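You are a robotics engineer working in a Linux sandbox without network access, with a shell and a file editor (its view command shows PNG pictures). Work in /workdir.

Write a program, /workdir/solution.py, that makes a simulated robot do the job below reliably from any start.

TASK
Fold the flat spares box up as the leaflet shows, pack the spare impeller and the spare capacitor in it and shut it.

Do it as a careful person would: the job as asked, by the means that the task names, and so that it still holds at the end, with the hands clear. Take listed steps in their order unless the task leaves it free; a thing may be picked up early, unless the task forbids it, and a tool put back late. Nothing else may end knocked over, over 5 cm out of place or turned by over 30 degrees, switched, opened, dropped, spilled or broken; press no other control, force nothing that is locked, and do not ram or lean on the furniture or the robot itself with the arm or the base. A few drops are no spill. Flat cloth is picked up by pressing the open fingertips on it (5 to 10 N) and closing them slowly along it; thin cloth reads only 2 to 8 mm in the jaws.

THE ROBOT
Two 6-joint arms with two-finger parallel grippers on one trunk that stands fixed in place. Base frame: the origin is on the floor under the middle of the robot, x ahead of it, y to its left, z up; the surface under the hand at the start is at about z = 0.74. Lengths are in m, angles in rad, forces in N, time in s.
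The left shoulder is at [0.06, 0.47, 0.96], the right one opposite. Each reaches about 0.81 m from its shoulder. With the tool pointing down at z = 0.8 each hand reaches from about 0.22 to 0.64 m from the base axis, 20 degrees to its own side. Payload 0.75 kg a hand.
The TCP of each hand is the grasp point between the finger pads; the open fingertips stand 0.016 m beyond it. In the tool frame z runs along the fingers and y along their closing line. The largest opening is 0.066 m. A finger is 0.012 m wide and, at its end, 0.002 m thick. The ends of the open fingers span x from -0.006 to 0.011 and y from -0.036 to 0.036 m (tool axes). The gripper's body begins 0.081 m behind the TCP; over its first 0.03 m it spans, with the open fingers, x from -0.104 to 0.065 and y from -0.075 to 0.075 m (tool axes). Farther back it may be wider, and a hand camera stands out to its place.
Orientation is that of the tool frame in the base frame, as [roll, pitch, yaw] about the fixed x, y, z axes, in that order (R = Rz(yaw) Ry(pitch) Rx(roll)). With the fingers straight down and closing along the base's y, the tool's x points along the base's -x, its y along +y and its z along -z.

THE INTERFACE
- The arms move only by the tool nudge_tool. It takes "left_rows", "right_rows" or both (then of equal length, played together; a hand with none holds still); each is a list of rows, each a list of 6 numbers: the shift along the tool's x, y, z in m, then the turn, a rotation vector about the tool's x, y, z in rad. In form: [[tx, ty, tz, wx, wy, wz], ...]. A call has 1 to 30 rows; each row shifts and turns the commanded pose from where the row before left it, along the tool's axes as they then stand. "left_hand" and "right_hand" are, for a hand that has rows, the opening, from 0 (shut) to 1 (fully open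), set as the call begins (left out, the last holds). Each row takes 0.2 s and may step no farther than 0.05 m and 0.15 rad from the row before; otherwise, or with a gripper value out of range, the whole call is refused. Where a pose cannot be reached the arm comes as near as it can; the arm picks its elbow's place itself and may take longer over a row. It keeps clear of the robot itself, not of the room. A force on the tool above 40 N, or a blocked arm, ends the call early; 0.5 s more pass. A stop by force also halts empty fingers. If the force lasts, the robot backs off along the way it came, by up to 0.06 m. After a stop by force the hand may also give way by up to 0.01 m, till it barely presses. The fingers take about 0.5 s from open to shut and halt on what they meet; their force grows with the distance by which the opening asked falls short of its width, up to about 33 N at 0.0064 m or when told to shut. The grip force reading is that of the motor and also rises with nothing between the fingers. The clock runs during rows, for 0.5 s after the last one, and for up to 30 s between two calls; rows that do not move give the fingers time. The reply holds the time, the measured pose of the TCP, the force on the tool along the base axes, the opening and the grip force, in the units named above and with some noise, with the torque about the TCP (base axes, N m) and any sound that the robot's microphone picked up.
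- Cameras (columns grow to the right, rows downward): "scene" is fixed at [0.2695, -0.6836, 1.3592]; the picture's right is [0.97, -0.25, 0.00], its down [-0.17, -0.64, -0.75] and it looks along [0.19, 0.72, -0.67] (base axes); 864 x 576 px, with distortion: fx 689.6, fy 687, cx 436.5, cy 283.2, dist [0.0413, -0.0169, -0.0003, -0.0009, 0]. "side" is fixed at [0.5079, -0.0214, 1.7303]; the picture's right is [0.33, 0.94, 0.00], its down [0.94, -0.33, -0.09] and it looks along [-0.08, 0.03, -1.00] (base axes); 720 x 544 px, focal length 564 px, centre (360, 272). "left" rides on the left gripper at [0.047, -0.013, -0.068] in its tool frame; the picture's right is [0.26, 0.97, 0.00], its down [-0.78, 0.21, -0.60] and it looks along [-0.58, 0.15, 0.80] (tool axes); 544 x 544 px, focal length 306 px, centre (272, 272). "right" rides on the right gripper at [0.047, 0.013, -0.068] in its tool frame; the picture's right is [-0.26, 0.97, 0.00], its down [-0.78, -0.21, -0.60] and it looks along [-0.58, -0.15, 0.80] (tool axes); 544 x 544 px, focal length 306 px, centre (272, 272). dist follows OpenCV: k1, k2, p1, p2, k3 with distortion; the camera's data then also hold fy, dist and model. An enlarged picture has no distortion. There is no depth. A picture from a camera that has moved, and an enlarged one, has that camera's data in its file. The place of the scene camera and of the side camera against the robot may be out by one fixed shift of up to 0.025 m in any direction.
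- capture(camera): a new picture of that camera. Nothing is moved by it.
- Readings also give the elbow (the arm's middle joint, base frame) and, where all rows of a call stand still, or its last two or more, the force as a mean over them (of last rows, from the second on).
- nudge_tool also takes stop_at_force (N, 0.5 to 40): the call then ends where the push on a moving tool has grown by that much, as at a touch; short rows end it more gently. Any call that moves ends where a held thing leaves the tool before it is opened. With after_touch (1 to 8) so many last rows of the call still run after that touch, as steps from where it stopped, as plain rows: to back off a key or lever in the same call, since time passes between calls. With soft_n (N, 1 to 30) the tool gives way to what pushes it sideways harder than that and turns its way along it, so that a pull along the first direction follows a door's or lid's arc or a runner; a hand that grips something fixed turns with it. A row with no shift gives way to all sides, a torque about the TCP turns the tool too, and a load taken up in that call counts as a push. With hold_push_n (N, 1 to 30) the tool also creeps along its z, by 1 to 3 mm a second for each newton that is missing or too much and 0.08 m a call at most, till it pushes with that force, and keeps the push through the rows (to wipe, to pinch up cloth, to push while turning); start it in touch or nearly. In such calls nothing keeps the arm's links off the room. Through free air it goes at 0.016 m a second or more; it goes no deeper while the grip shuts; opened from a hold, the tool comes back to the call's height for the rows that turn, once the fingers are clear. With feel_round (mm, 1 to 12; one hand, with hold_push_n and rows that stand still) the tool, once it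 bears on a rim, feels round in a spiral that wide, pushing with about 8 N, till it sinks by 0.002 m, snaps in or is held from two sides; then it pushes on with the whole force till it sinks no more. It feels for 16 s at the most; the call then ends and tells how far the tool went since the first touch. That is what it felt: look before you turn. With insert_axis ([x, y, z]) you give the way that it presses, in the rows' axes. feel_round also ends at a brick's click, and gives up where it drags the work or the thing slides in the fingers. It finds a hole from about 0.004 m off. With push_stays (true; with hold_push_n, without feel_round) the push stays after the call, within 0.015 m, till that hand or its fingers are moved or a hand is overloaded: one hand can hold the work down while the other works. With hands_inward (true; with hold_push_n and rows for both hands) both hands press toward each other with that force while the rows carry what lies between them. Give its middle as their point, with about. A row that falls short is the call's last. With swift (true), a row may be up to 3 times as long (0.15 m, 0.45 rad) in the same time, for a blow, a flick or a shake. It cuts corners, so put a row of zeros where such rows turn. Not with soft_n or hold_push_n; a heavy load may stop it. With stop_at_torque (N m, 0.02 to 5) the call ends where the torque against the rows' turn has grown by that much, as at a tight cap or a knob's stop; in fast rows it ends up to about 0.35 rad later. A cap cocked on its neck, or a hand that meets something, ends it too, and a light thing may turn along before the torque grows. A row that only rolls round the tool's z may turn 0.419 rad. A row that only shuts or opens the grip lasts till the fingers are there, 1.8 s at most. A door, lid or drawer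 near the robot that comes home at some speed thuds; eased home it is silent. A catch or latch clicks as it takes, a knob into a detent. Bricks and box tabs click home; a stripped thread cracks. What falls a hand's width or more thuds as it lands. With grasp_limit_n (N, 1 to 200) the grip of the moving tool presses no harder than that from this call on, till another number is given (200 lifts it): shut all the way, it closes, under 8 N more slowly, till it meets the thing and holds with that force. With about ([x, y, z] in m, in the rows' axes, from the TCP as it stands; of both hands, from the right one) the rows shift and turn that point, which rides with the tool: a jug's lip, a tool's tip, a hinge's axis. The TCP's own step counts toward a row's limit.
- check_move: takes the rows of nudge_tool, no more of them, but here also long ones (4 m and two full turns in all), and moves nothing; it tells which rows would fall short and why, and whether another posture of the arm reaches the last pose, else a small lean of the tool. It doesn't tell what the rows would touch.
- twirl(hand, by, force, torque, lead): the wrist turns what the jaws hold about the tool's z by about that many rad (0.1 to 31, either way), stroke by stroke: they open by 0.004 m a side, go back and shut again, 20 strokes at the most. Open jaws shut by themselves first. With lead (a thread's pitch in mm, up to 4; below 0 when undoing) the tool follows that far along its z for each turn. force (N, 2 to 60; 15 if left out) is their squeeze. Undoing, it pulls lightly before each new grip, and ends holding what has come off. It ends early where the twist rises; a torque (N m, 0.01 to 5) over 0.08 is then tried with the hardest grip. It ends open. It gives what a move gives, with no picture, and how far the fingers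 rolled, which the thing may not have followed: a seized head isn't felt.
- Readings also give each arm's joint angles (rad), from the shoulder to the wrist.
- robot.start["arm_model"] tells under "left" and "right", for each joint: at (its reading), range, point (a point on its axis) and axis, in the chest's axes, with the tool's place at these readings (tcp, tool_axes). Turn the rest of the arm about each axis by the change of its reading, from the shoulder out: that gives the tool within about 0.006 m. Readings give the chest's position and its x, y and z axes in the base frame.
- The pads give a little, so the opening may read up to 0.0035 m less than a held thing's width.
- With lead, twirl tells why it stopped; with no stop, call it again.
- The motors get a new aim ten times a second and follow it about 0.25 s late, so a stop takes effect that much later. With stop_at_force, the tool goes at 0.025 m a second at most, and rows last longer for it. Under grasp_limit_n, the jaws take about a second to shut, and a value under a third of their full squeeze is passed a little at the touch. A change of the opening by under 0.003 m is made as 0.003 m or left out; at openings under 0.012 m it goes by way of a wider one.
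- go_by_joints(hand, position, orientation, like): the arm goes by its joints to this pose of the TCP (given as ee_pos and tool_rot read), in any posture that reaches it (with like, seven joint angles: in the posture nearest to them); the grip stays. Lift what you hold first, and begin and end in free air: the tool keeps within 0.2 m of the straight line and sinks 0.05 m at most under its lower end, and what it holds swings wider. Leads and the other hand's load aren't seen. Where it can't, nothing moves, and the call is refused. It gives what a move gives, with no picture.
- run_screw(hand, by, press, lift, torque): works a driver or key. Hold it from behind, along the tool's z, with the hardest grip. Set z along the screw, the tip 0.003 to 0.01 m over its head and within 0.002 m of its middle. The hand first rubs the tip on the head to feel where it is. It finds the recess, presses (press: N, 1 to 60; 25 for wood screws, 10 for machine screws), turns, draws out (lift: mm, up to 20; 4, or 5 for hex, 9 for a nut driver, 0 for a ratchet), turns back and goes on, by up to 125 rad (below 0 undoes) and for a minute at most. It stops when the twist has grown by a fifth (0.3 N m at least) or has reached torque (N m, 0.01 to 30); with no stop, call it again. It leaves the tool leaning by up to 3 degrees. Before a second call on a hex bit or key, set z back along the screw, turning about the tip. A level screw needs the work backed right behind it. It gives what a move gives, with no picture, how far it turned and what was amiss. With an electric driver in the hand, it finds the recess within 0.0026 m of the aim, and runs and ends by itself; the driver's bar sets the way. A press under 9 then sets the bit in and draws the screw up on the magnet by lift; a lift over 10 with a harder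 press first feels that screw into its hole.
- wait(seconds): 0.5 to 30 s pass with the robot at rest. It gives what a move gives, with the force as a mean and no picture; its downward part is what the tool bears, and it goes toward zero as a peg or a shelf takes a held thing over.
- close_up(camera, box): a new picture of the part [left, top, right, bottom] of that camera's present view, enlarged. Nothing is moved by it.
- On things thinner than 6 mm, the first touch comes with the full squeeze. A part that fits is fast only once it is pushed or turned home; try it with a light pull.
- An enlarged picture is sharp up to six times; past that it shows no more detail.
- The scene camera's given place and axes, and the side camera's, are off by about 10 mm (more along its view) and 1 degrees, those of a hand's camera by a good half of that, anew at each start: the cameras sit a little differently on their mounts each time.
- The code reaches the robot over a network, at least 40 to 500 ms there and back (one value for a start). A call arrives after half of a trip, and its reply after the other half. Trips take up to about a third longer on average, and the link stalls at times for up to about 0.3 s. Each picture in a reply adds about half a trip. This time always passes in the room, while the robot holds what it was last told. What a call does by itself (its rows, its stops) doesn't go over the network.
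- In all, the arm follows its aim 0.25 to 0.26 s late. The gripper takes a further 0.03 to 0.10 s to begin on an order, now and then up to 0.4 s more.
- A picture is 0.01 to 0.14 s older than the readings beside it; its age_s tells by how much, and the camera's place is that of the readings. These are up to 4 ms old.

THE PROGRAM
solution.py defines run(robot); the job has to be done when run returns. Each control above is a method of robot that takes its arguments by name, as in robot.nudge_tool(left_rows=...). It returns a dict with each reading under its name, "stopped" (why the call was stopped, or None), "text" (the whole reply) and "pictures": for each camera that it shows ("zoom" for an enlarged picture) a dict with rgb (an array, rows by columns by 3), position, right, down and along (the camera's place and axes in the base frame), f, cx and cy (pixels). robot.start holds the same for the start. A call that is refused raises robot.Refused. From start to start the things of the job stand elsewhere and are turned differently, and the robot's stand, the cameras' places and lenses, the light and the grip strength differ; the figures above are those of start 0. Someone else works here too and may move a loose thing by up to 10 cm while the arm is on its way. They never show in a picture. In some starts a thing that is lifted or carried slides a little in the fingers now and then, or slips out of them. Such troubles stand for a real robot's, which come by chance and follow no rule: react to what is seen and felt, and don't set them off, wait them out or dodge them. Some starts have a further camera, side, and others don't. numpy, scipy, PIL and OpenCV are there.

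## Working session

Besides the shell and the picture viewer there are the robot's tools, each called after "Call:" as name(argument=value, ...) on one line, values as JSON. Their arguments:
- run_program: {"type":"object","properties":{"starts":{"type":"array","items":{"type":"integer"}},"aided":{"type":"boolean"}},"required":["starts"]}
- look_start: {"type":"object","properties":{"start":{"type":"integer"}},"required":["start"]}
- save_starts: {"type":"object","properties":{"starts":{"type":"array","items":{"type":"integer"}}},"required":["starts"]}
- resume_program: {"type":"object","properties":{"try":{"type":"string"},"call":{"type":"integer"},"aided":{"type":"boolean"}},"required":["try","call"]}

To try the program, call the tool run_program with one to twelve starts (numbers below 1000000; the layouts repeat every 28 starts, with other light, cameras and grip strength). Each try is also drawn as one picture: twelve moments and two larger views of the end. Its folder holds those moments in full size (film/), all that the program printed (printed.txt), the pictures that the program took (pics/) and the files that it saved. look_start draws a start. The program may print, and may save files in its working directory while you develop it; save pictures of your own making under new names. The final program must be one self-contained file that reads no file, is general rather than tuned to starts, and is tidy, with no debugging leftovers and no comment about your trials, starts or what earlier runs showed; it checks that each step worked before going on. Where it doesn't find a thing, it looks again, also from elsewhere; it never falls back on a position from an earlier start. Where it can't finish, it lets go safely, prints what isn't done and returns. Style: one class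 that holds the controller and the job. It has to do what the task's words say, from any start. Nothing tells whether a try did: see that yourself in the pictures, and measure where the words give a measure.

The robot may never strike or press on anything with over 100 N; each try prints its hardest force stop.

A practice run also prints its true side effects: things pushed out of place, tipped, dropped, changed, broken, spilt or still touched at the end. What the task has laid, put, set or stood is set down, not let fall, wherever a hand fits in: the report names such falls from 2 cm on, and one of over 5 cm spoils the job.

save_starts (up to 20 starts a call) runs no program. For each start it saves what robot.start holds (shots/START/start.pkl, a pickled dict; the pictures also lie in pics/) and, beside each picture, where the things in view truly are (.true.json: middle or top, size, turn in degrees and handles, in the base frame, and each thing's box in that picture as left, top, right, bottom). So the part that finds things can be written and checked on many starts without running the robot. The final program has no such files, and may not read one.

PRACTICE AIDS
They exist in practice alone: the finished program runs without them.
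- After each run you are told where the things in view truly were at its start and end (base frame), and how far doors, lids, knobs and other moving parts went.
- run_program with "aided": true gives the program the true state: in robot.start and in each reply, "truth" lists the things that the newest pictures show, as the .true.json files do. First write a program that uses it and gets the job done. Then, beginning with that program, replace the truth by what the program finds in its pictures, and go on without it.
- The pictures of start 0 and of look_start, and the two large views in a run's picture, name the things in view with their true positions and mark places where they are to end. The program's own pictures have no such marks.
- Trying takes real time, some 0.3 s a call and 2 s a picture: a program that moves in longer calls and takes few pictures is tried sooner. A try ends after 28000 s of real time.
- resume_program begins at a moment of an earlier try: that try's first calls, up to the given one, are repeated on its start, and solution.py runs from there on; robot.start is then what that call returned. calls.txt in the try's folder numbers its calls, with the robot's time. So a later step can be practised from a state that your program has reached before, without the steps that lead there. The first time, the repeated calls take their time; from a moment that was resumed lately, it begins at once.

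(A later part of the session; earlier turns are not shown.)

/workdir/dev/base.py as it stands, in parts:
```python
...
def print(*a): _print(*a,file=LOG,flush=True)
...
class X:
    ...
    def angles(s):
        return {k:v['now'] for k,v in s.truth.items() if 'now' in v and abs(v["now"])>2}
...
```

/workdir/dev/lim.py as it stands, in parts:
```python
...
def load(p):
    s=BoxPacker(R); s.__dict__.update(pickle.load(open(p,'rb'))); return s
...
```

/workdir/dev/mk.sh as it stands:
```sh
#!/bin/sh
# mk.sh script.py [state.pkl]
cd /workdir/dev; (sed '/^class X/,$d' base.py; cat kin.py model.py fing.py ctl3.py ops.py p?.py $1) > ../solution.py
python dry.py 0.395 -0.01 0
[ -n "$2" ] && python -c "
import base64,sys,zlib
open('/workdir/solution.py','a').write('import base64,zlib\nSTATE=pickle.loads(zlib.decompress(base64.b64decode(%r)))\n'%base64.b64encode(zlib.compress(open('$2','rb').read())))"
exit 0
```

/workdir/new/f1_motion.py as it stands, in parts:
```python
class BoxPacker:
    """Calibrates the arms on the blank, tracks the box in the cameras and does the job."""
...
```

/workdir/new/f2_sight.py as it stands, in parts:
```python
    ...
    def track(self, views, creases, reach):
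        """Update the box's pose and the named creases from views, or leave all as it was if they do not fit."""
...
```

View /workdir/tmp/m.png

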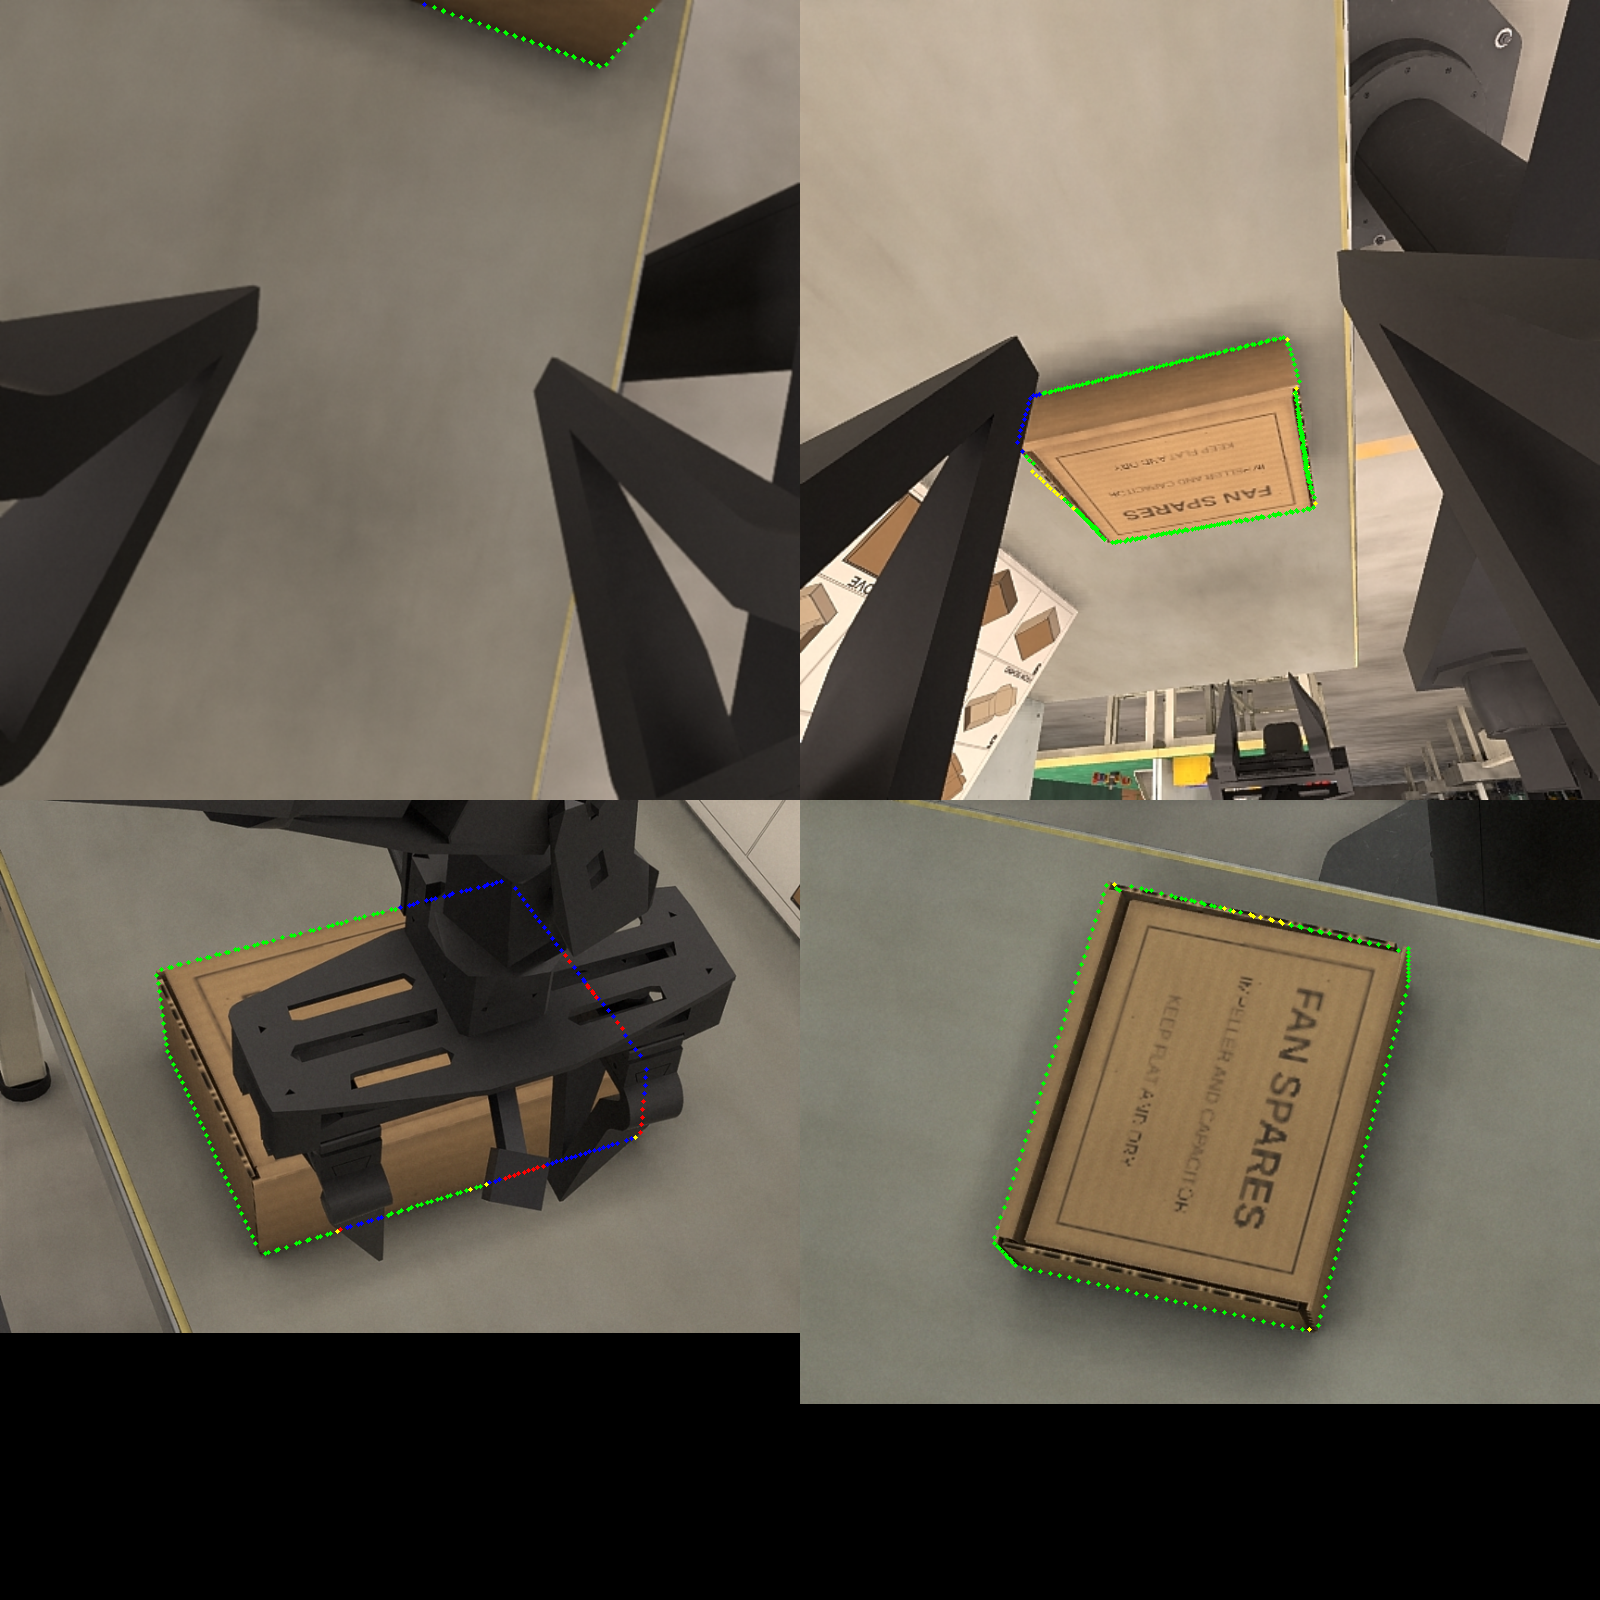

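```bash
cd /workdir; cat > dev/shut.py <<'E'
import sys,glob,pickle,numpy as np
from multiprocessing import Pool
exec(''.join(open(f).read() for f in sorted(glob.glob('/workdir/new/f[0-8]_*.py'))))
class R: pass
r=R(); r.start=pickle.load(open('/workdir/shots/5/start.pkl','rb'))
def one(f):
    views,o,A,ang,rig,cre,T=pickle.load(open(f,'rb'))
    if T.get('lid',0)<75 or ang.get('lid')!=48: return
    out=f[5:]+f" true {T['back']+T['lid']:.0f} |"
    for lid0,frozen,sp in ((92,0,4),(92,1,4),(88,1,4),(90,1,4.5)):
        s=BoxPacker(r); s.origin,s.axes,s.rig=o.copy(),A,rig; s.table=o[2]
        s.angles={k:89.6 for k in ang}; s.angles.update(back=88.,lid=float(lid0),flap=86.)
        for v in views: v['slack']=np.zeros(6)
        ok=s.track(views,{**({} if frozen else dict.fromkeys(s.angles,2.)),'back':4.,'lid':sp},0)
        out+=f" {'ok' if ok else 'FAIL'} {s.angles['back']+s.angles['lid']:.0f} {sum(v['fitted'] for v in views)/sum(v['tested'] for v in views):.2f} |"
    return out
fs=[f for f in sorted(glob.glob('runs/08[79]*/see*.pkl')+glob.glob('runs/090*/see*.pkl')+glob.glob('runs/07[4-9]*/see*.pkl')) if int(f[-7:-4])>500]
with Pool(4) as p:
    for o in p.imap(one,fs):
        if o: print(o)
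E
OMP_NUM_THREADS=1 timeout 550 python dev/shut.py 2>&1 | cut -c1-120 | head -60
```

```text
multiprocessing.pool.RemoteTraceback: 
"""
Traceback (most recent call last):
  File "/workdir/dev/shut.py", line 14, in one
    ok=s.track(views,{**({} if frozen else dict.fromkeys(s.angles,2.)),'back':4.,'lid':sp},0)
  File "<string>", line 752, in track
  File "<string>", line 614, in fit
  File "<string>", line 585, in match
KeyError: 'plain'
"""

The above exception was the direct cause of the following exception:

Traceback (most recent call last):
  File "/workdir/dev/shut.py", line 19, in <module>
    for o in p.imap(one,fs):
             ~~~~~~^^^^^^^^
KeyError: 'plain'
```

```bash
cd /workdir/new; ls -la; cat f5_lid.py
```

```text
total 188
drwxr-xr-x 2 agent agent  4096 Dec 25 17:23 .
drwxr-xr-x 9 agent agent  4096 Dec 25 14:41 ..
-rw-r--r-- 1 agent agent  2150 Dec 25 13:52 dry.py
-rw-r--r-- 1 agent agent  1901 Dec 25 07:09 dv0.py
-rw-r--r-- 1 agent agent  7879 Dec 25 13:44 dv1.py
-rw-r--r-- 1 agent agent 13860 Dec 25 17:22 f0_geometry.py
-rw-r--r-- 1 agent agent 10076 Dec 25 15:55 f1_motion.py
-rw-r--r-- 1 agent agent 20397 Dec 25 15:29 f2_sight.py
-rw-r--r-- 1 agent agent  3280 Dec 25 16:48 f3_hands.py
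-rw-r--r-- 1 agent agent 14815 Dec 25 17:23 f4_tray.py
-rw-r--r-- 1 agent agent 12131 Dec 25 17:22 f5_lid.py
-rw-r--r-- 1 agent agent 14407 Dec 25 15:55 f6_spares.py
-rw-r--r-- 1 agent agent  1832 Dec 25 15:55 f7_job.py
-rw-r--r-- 1 agent agent    45 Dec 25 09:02 f9_run.py
-rwxr-xr-x 1 agent agent   372 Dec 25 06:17 mk.sh
-rw-r--r-- 1 agent agent   278 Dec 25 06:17 x1.py
-rw-r--r-- 1 agent agent   485 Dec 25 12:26 x10.py
-rw-r--r-- 1 agent agent   535 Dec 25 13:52 x11.py
-rw-r--r-- 1 agent agent   224 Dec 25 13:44 x12.py
-rw-r--r-- 1 agent agent   366 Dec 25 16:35 x13.py
-rw-r--r-- 1 agent agent   137 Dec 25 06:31 x2.py
-rw-r--r-- 1 agent agent  1334 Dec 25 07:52 x3.py
-rw-r--r-- 1 agent agent   345 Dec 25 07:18 x4.py
-rw-r--r-- 1 agent agent   776 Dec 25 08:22 x5.py
-rw-r--r-- 1 agent agent  1054 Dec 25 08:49 x6.py
-rw-r--r-- 1 agent agent   696 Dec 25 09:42 x7.py
-rw-r--r-- 1 agent agent   552 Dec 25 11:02 x8.py
-rw-r--r-- 1 agent agent   178 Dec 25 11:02 x9.py
-rw-r--r-- 1 agent agent    32 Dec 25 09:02 xall.py

    # ------------------------------------------------------------------ folding the back and the lid

    def grip_front_wall(self):
        hand = self.front
        self.tip[hand] = self.fingertip()
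        for _ in range(3):
            self.approach({hand: ((0, WALL_Y, 90), down(90))}, {hand: 44})
            self.go(hand, ((0, WALL_Y, 22),))
            self.go(hand, gap=0, stay=3)
            if 6.5 < self.gap(hand) < 11:
                return
            self.go(hand, (), ((0, WALL_Y, 90),), gap=44)
        raise RuntimeError('the front wall could not be gripped')

    def shift_tray(self, *goal, tolerance=12):
        """Slide the tray by its front wall to a place and yaw on the bench."""
        for tries in range(5):
            shift, angle = self.way_to(*goal)
            if max(np.linalg.norm(shift), 2.4 * abs(angle)) < tolerance + 2 * tries:
                return
            self.grip_front_wall()
            self.carry(self.front, *goal)
            self.go(self.front, (), (self.aim(self.front)[0] + 70 * Z,), gap=30)
            self.locate()
        raise RuntimeError('the tray could not be slid into place')

    def fold_back_ears(self):
        self.shift_tray(378, 14, tolerance=8)
        self.hold_down(self.front, (0, WALL_Y), down(0, 35), 12, height=WALL_TOP)
        self.fold_ears(self.rear, 1)
        self.rise(self.front, 40)
        self.park(self.rear)

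    def crease_back_wall(self):
        """Pin the back wall and tip the tray up, so that the lid afterwards stands clear of the bench."""
        hand, pin, hinge = self.front, self.rear, np.array([0, BACK_Y, CARD / 2])
        self.grip_front_wall()
        self.carry(hand, *LID_WORK)
        self.hold_down(pin, (0, BACK_Y + 13), down(180, 38), 16, gap=0)
        place, rotation = self.aim(hand)

        def at(angle):
            return hinge + turn(X, -angle) @ (place - hinge), turn(X, -angle) @ rotation

        self.go(hand, *map(at, range(8, 33, 8)), step=10, stay=8)
        self.go(hand, *map(at, (26, 20)), step=10)
        self.move({hand: [at(16), at(8), at(0)], pin: [(self.aim(pin)[0] + (0, 10, 70) * np.array(k), None, (0, 0, 0)) for k in (.2, .6, 1)]}, step=12)
        self.angles['back'] = 13.
        self.swing({pin: ((0, 330, 150), turn(X, -52) @ down(90))}, {pin: OPEN})
        self.go(hand, (), (self.aim(hand)[0] + 70 * Z,), gap=30)
        self.locate({'back': 4., 'lid': 2.})

    def hold_lid(self, x, y, force):
        """Press the lid, which stands a little off the bench, flat with the front hand."""
        hand, spot = self.front, np.array([x, y, CARD])
        rotation, shift = fold(self.angles)['lid']
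        self.go(hand, (rotation @ spot + shift + 8 * Z, down(180, -36)))
        self.go(hand, (spot, None, -10 * Z), step=4)
        for _ in range(3):
            if self.place(hand)[2] > CARD + 2.5 and self.push(hand)[2] < 28:
                self.go(hand, (None, None, self.force[hand] - 5 * Z))
        self.press(hand, force)

    def release_lid(self):
        place = self.aim(self.front)[0]
        self.go(self.front, (place + 3 * Z, None, (0, 0, 0)), (place + 30 * Z,), step=5)
        self.go(self.front, (place + 85 * Z,))

    def start_lid_flap(self, name):
        """Put a finger under a wing or the flap, press the lid flat and lift the finger."""
        hand, holder, fork = self.rear, self.front, turn(X, -52) @ down(90)
        if name == 'flap':
            out, hinge, hold = Y, np.array([0, FLAP_Y, 0]), (0, 200)
            way = [(27, 7), (25, 12), (20, 19), (13, 24), (4, 27), (-5, 26)]
        else:
            out, hinge, hold = name[1] * X, np.array([name[1] * WING_X, 232, 0]), (name[1] * 25, 200)
            way = [(32, 7), (30, 12), (26, 17), (20, 21), (13, 24), (7, 25)]
        way = [hinge + out * outside + Z * z for outside, z in way]
        self.tip[hand], self.tip[holder] = self.fingertip(OPEN / 2), self.fingertip(x=TIP_X[1])
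        self.approach({hand: (way[0] + (0, 55, 50), fork), holder: ((*hold, 88), down(180, -36))}, {hand: OPEN, holder: OPEN},
                      {'back': 4., 'lid': 2.})
        self.go(hand, (way[0] + 50 * Y,), (way[0],), step=12)
        self.hold_lid(*hold, 20)
        self.go(hand, *[(place, None, 6 * Z - (2 + k) * out) for k, place in enumerate(way[1:])], step=4, stay=4)
        self.go(hand, (way[-1] + 28 * out, None, (0, 0, 0)), (way[-1] + 28 * out + (0, 35, 25),), (way[0] + (0, 55, 80),))
        self.release_lid()
        self.angles[name] = 50.
        self.locate({name: 20., 'back': 4.})

    def overfold_wing(self, side, angle):
        hand, holder, hinge = self.rear, self.front, np.array([side * WING_X, 228, 0])
        self.approach({hand: (hinge + (0, 30, 110), down(180, 20)), holder: ((0, 150, 88), down(180, -36))})
        self.hold_lid(0, 150, 18)
        self.overfold(hand, hinge, side * X, down(180, 20), WING, angle)
        self.release_lid()
        self.angles['wing', side] = 92.
        self.locate({('wing', side): 18., 'back': 4.})

    def fold_wings_and_flap(self):
        """The wings are creased to stand square; the flap only half way, so that it later grips the front wall."""
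        for name in (('wing', NEAR), ('wing', FAR), 'flap'):
            for _ in self.tries(name, 25, 4):
                if self.angles.get('back', 0) < 6:
                    self.crease_back_wall()
                self.shift_tray(*LID_WORK, tolerance=25)
                self.start_lid_flap(name)
        for side in (NEAR, FAR):
            for more in self.tries(('wing', side), 87, 3):
                self.shift_tray(*LID_WORK, tolerance=25)
                self.overfold_wing(side, 157 + 4 * more)

    @staticmethod
    def behind_lid(back, lid, along, force=2.):
        """The rear hand's pose against the outside of the lid, at these crease angles."""
        rotation, shift = fold({'back': back, 'lid': lid})['lid']
        clear = 16.5 * np.tan(np.radians(np.clip(62 - back - lid, 0, 58))) + 4.9 * abs(np.sin(np.radians(back + lid - 142)))
        place = rotation @ (0, along, -clear) + shift
        return place + max(8 - place[2], 0) * np.array([0, .8, 1]), down(180, 38), force * rotation[:, 2]

    @staticmethod
    def on_flap(lid, flap, along, force=0.):
        """The front hand's pose with one fingertip on the flap, this far from its crease, and the other on the lid."""
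        placed = fold({'back': 90, 'lid': lid, 'flap': flap})
        (rotation, shift), (lid_rotation, lid_shift) = placed['flap'], placed['lid']
        place = rotation @ (0, FLAP_Y + along, 0) + shift
        tilt = np.degrees(np.arcsin((place - lid_shift) @ lid_rotation[:, 2] / STRADDLE)) + lid - 90
        return place, turn(X, tilt) @ down(90), force * rotation[:, 2]

    def push_back_wall_up(self, along, lids):
        """Hold the tray down and bring the back wall upright, by a push on the lid at this y of the blank.

        lids holds the lid's own angle at the start and at the end.
        """
        hand, first = self.rear, max(self.angles['back'] - 20, 8)
        start = self.behind_lid(first, lids[0], along + 4, 0)
        outside = start[0] + 65 * Y + 3 * Z
        self.tip[hand] = self.fingertip()
        self.swing({hand: (outside + (0, 20, 80), start[1])}, {hand: OPEN})
        self.hold_down(self.front, (0, WALL_Y), down(180, -45), 16, height=WALL_TOP)
        self.go(hand, (outside,), start)
        self.go(hand, *[self.behind_lid(*at, along) for at in np.linspace((first, lids[0]), (90, lids[1]), 10)[1:]], step=15)

    def raise_back_wall(self):
        """Crease the back wall so far that the open lid stays clear of the bench and of the leaflet."""
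        for _ in self.tries('back', 24, 3):
            self.shift_tray(*LID_WORK, tolerance=25)
            before = self.angles['back']
            self.push_back_wall_up(250, (0, 0))
            self.call('wait', seconds=2)
            self.go(self.rear, *[self.behind_lid(back, 0, 250, 0) for back in (75, 60, 45, 33)], ((0, 290, 95),), step=15)
            self.rise(self.front, 40)
            self.park(self.rear)
            self.angles.update(back=36., lid=0.)
            self.locate({'back': 8., 'lid': 4.}, {'back': before})

    def straddle_flap(self):
        """Bend the lid over the tray and hand it over to the front hand; the rear hand then backs the back wall.

        A lid that is creased already is pushed near its crease, or it would bend before the back wall stands.
        """
        front, rear = self.front, self.rear
        if self.angles['lid'] < 20:
            along = 185
            self.push_back_wall_up(250, (0, 0))
            self.go(rear, *[self.behind_lid(90, *at) for at in ((10, 235), (20, 215), (30, 198), (42, along), (55, along))], step=10)
        else:
            along = 147
            self.push_back_wall_up(along, (45, 63))
        self.go(front, (self.aim(front)[0] + 4 * Z, None, (0, 0, 0)), ((0, -102, 70),))
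        self.go(rear, self.behind_lid(90, 63, along, 3), step=5)
        self.tip = {front: self.fingertip(-STRADDLE / 2), rear: self.fingertip(x=TIP_X[1])}
        place, rotation, _ = self.on_flap(63, 56, 29)
        self.go(front, ((0, -115, 82),), ((0, -140, 140), rotation), (place + 35 * Z,), gap=STRADDLE)
        self.go(front, (place + 12 * Z,), (place,), step=5)
        self.go(rear, (self.aim(rear)[0] + (0, 6, 8), None, (0, 0, 0)), ((0, 90, 66),), ((0, 90, 42),),
                ((0, 77, 42), None, -2 * Y), step=10)

    def steer_flap_in(self):
        """Bend the flap past square and bring it down behind the front wall. Returns whether it went in freely."""
        hand = self.front
        self.go(hand, *[self.on_flap(*at) for at in ((63, 70, 29, 1), (63, 85, 29, 2), (64, 97, 29, 3), (67, 105, 29, 3))], step=3)
        miss = Y * (self.aim(hand)[0] - self.place(hand) + self.place(self.rear) - self.aim(self.rear)[0] - 1)
        way = [self.on_flap(*at) for at in ((70, 106, 28, 3), (73, 106, 27, 3), (76, 105, 25, 3), (79, 102, 21, 3))]
        return (self.go(hand, *[(place + miss, *rest) for place, *rest in way], step=3, stop_at_force=22)
                and np.linalg.norm(self.place(hand) - self.aim(hand)[0]) < 7)

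    def tuck_lid_in(self):
        front, rear = self.front, self.rear
        self.straddle_flap()
        entered = self.steer_flap_in()
        self.tip[front] = self.fingertip(STRADDLE / 2)
        if entered:
            self.go(front, (self.aim(front)[0] - 8 * Y, None, (0, 0, 0)), (None, down(90)), step=4)
            self.go(front, ((0, -33, WALL_TOP), None, -3 * Z), step=3, stay=3)
            self.call('wait', seconds=5)
        self.go(front, (self.aim(front)[0] + (0, -3, 15), None, (0, 0, 0)), step=3)
        self.go(front, ((0, -60, 135),), ((0, -140, 200),))
        self.go(rear, ((0, 100, 42), None, (0, 0, 0)), ((0, 170, 40),), ((0, 260, 130),))
        self.angles.update(back=88., lid=92., flap=86.)
        self.locate({'back': 4., 'lid': 4.}, LID_SPRUNG)

    def press_lid_flush(self):
        hand, spot = self.front, np.array([0, -48., WALL_TOP])
        self.tip[hand] = self.fingertip()
        self.approach({hand: (spot + 45 * Z, down(180))}, {hand: OPEN})
        self.go(hand, (spot + 16 * Z,), (spot + 4 * Z,), step=6)
        for _ in range(8):
            proud = self.place(hand)[2] - WALL_TOP + 1.5
            if proud < .6 or self.push(hand)[2] > 22:
                break
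            self.go(hand, (self.aim(hand)[0] - Z * min(proud, 3),), step=1.5)
        self.call('wait', seconds=10)
        self.rise(hand, 60)
        self.park(hand)
        self.call('wait', seconds=8)
        self.locate({'back': 4., 'lid': 4.}, LID_SPRUNG)

    def is_shut(self, within):
        return self.angles['back'] > 82 and self.angles['back'] + self.angles['lid'] > 180 - within

    def shut_lid(self):
        for _ in range(4):
            if not self.is_shut(12):
                self.shift_tray(395, -80)
                self.tuck_lid_in()
            if self.is_shut(12):
                self.press_lid_flush()
                if self.is_shut(3):
                    return
        raise RuntimeError('the lid would not stay shut')
```

```bash
cd /workdir; cat dev/shut.py; ls runs | tail -30; cat new/mk.sh
```

```text
import sys,glob,pickle,numpy as np
from multiprocessing import Pool
exec(''.join(open(f).read() for f in sorted(glob.glob('/workdir/new/f[0-8]_*.py'))))
class R: pass
r=R(); r.start=pickle.load(open('/workdir/shots/5/start.pkl','rb'))
def one(f):
    views,o,A,ang,rig,cre,T=pickle.load(open(f,'rb'))
    if T.get('lid',0)<75 or ang.get('lid')!=48: return
    out=f[5:]+f" true {T['back']+T['lid']:.0f} |"
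    for lid0,frozen,sp in ((92,0,4),(92,1,4),(88,1,4),(90,1,4.5)):
        s=BoxPacker(r); s.origin,s.axes,s.rig=o.copy(),A,rig; s.table=o[2]
        s.angles={k:89.6 for k in ang}; s.angles.update(back=88.,lid=float(lid0),flap=86.)
        for v in views: v['slack']=np.zeros(6)
        ok=s.track(views,{**({} if frozen else dict.fromkeys(s.angles,2.)),'back':4.,'lid':sp},0)
        out+=f" {'ok' if ok else 'FAIL'} {s.angles['back']+s.angles['lid']:.0f} {sum(v['fitted'] for v in views)/sum(v['tested'] for v in views):.2f} |"
    return out
fs=[f for f in sorted(glob.glob('runs/08[79]*/see*.pkl')+glob.glob('runs/090*/see*.pkl')+glob.glob('runs/07[4-9]*/see*.pkl')) if int(f[-7:-4])>500]
with Pool(4) as p:
    for o in p.imap(one,fs):
        if o: print(o)
085_start39
085_start43
086_start39
087_start29
087_start30
087_start31
087_start33
087_start34
087_start35
087_start36
087_start38
088_start31
089_start41
089_start42
089_start44
089_start45
089_start47
089_start56
089_start59
089_start60
089_start62
089_start65
090_start45
090_start57
090_start58
090_start61
090_start62
090_start63
090_start64
090_start66
#!/bin/sh
# mk.sh script.py [state.pkl]
cd /workdir/new; cat f[0-8]_*.py dv0.py dv1.py $1 > ../solution.py
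[ -n "$2" ] && python -c "
import base64,sys,zlib
open('/workdir/solution.py','a').write('import base64,zlib\nSTATE=pickle.loads(zlib.decompress(base64.b64decode(%r)))\n'%base64.b64encode(zlib.compress(open('$2','rb').read())))"
python dry.py 2>&1 | tail -${N:-14}
```

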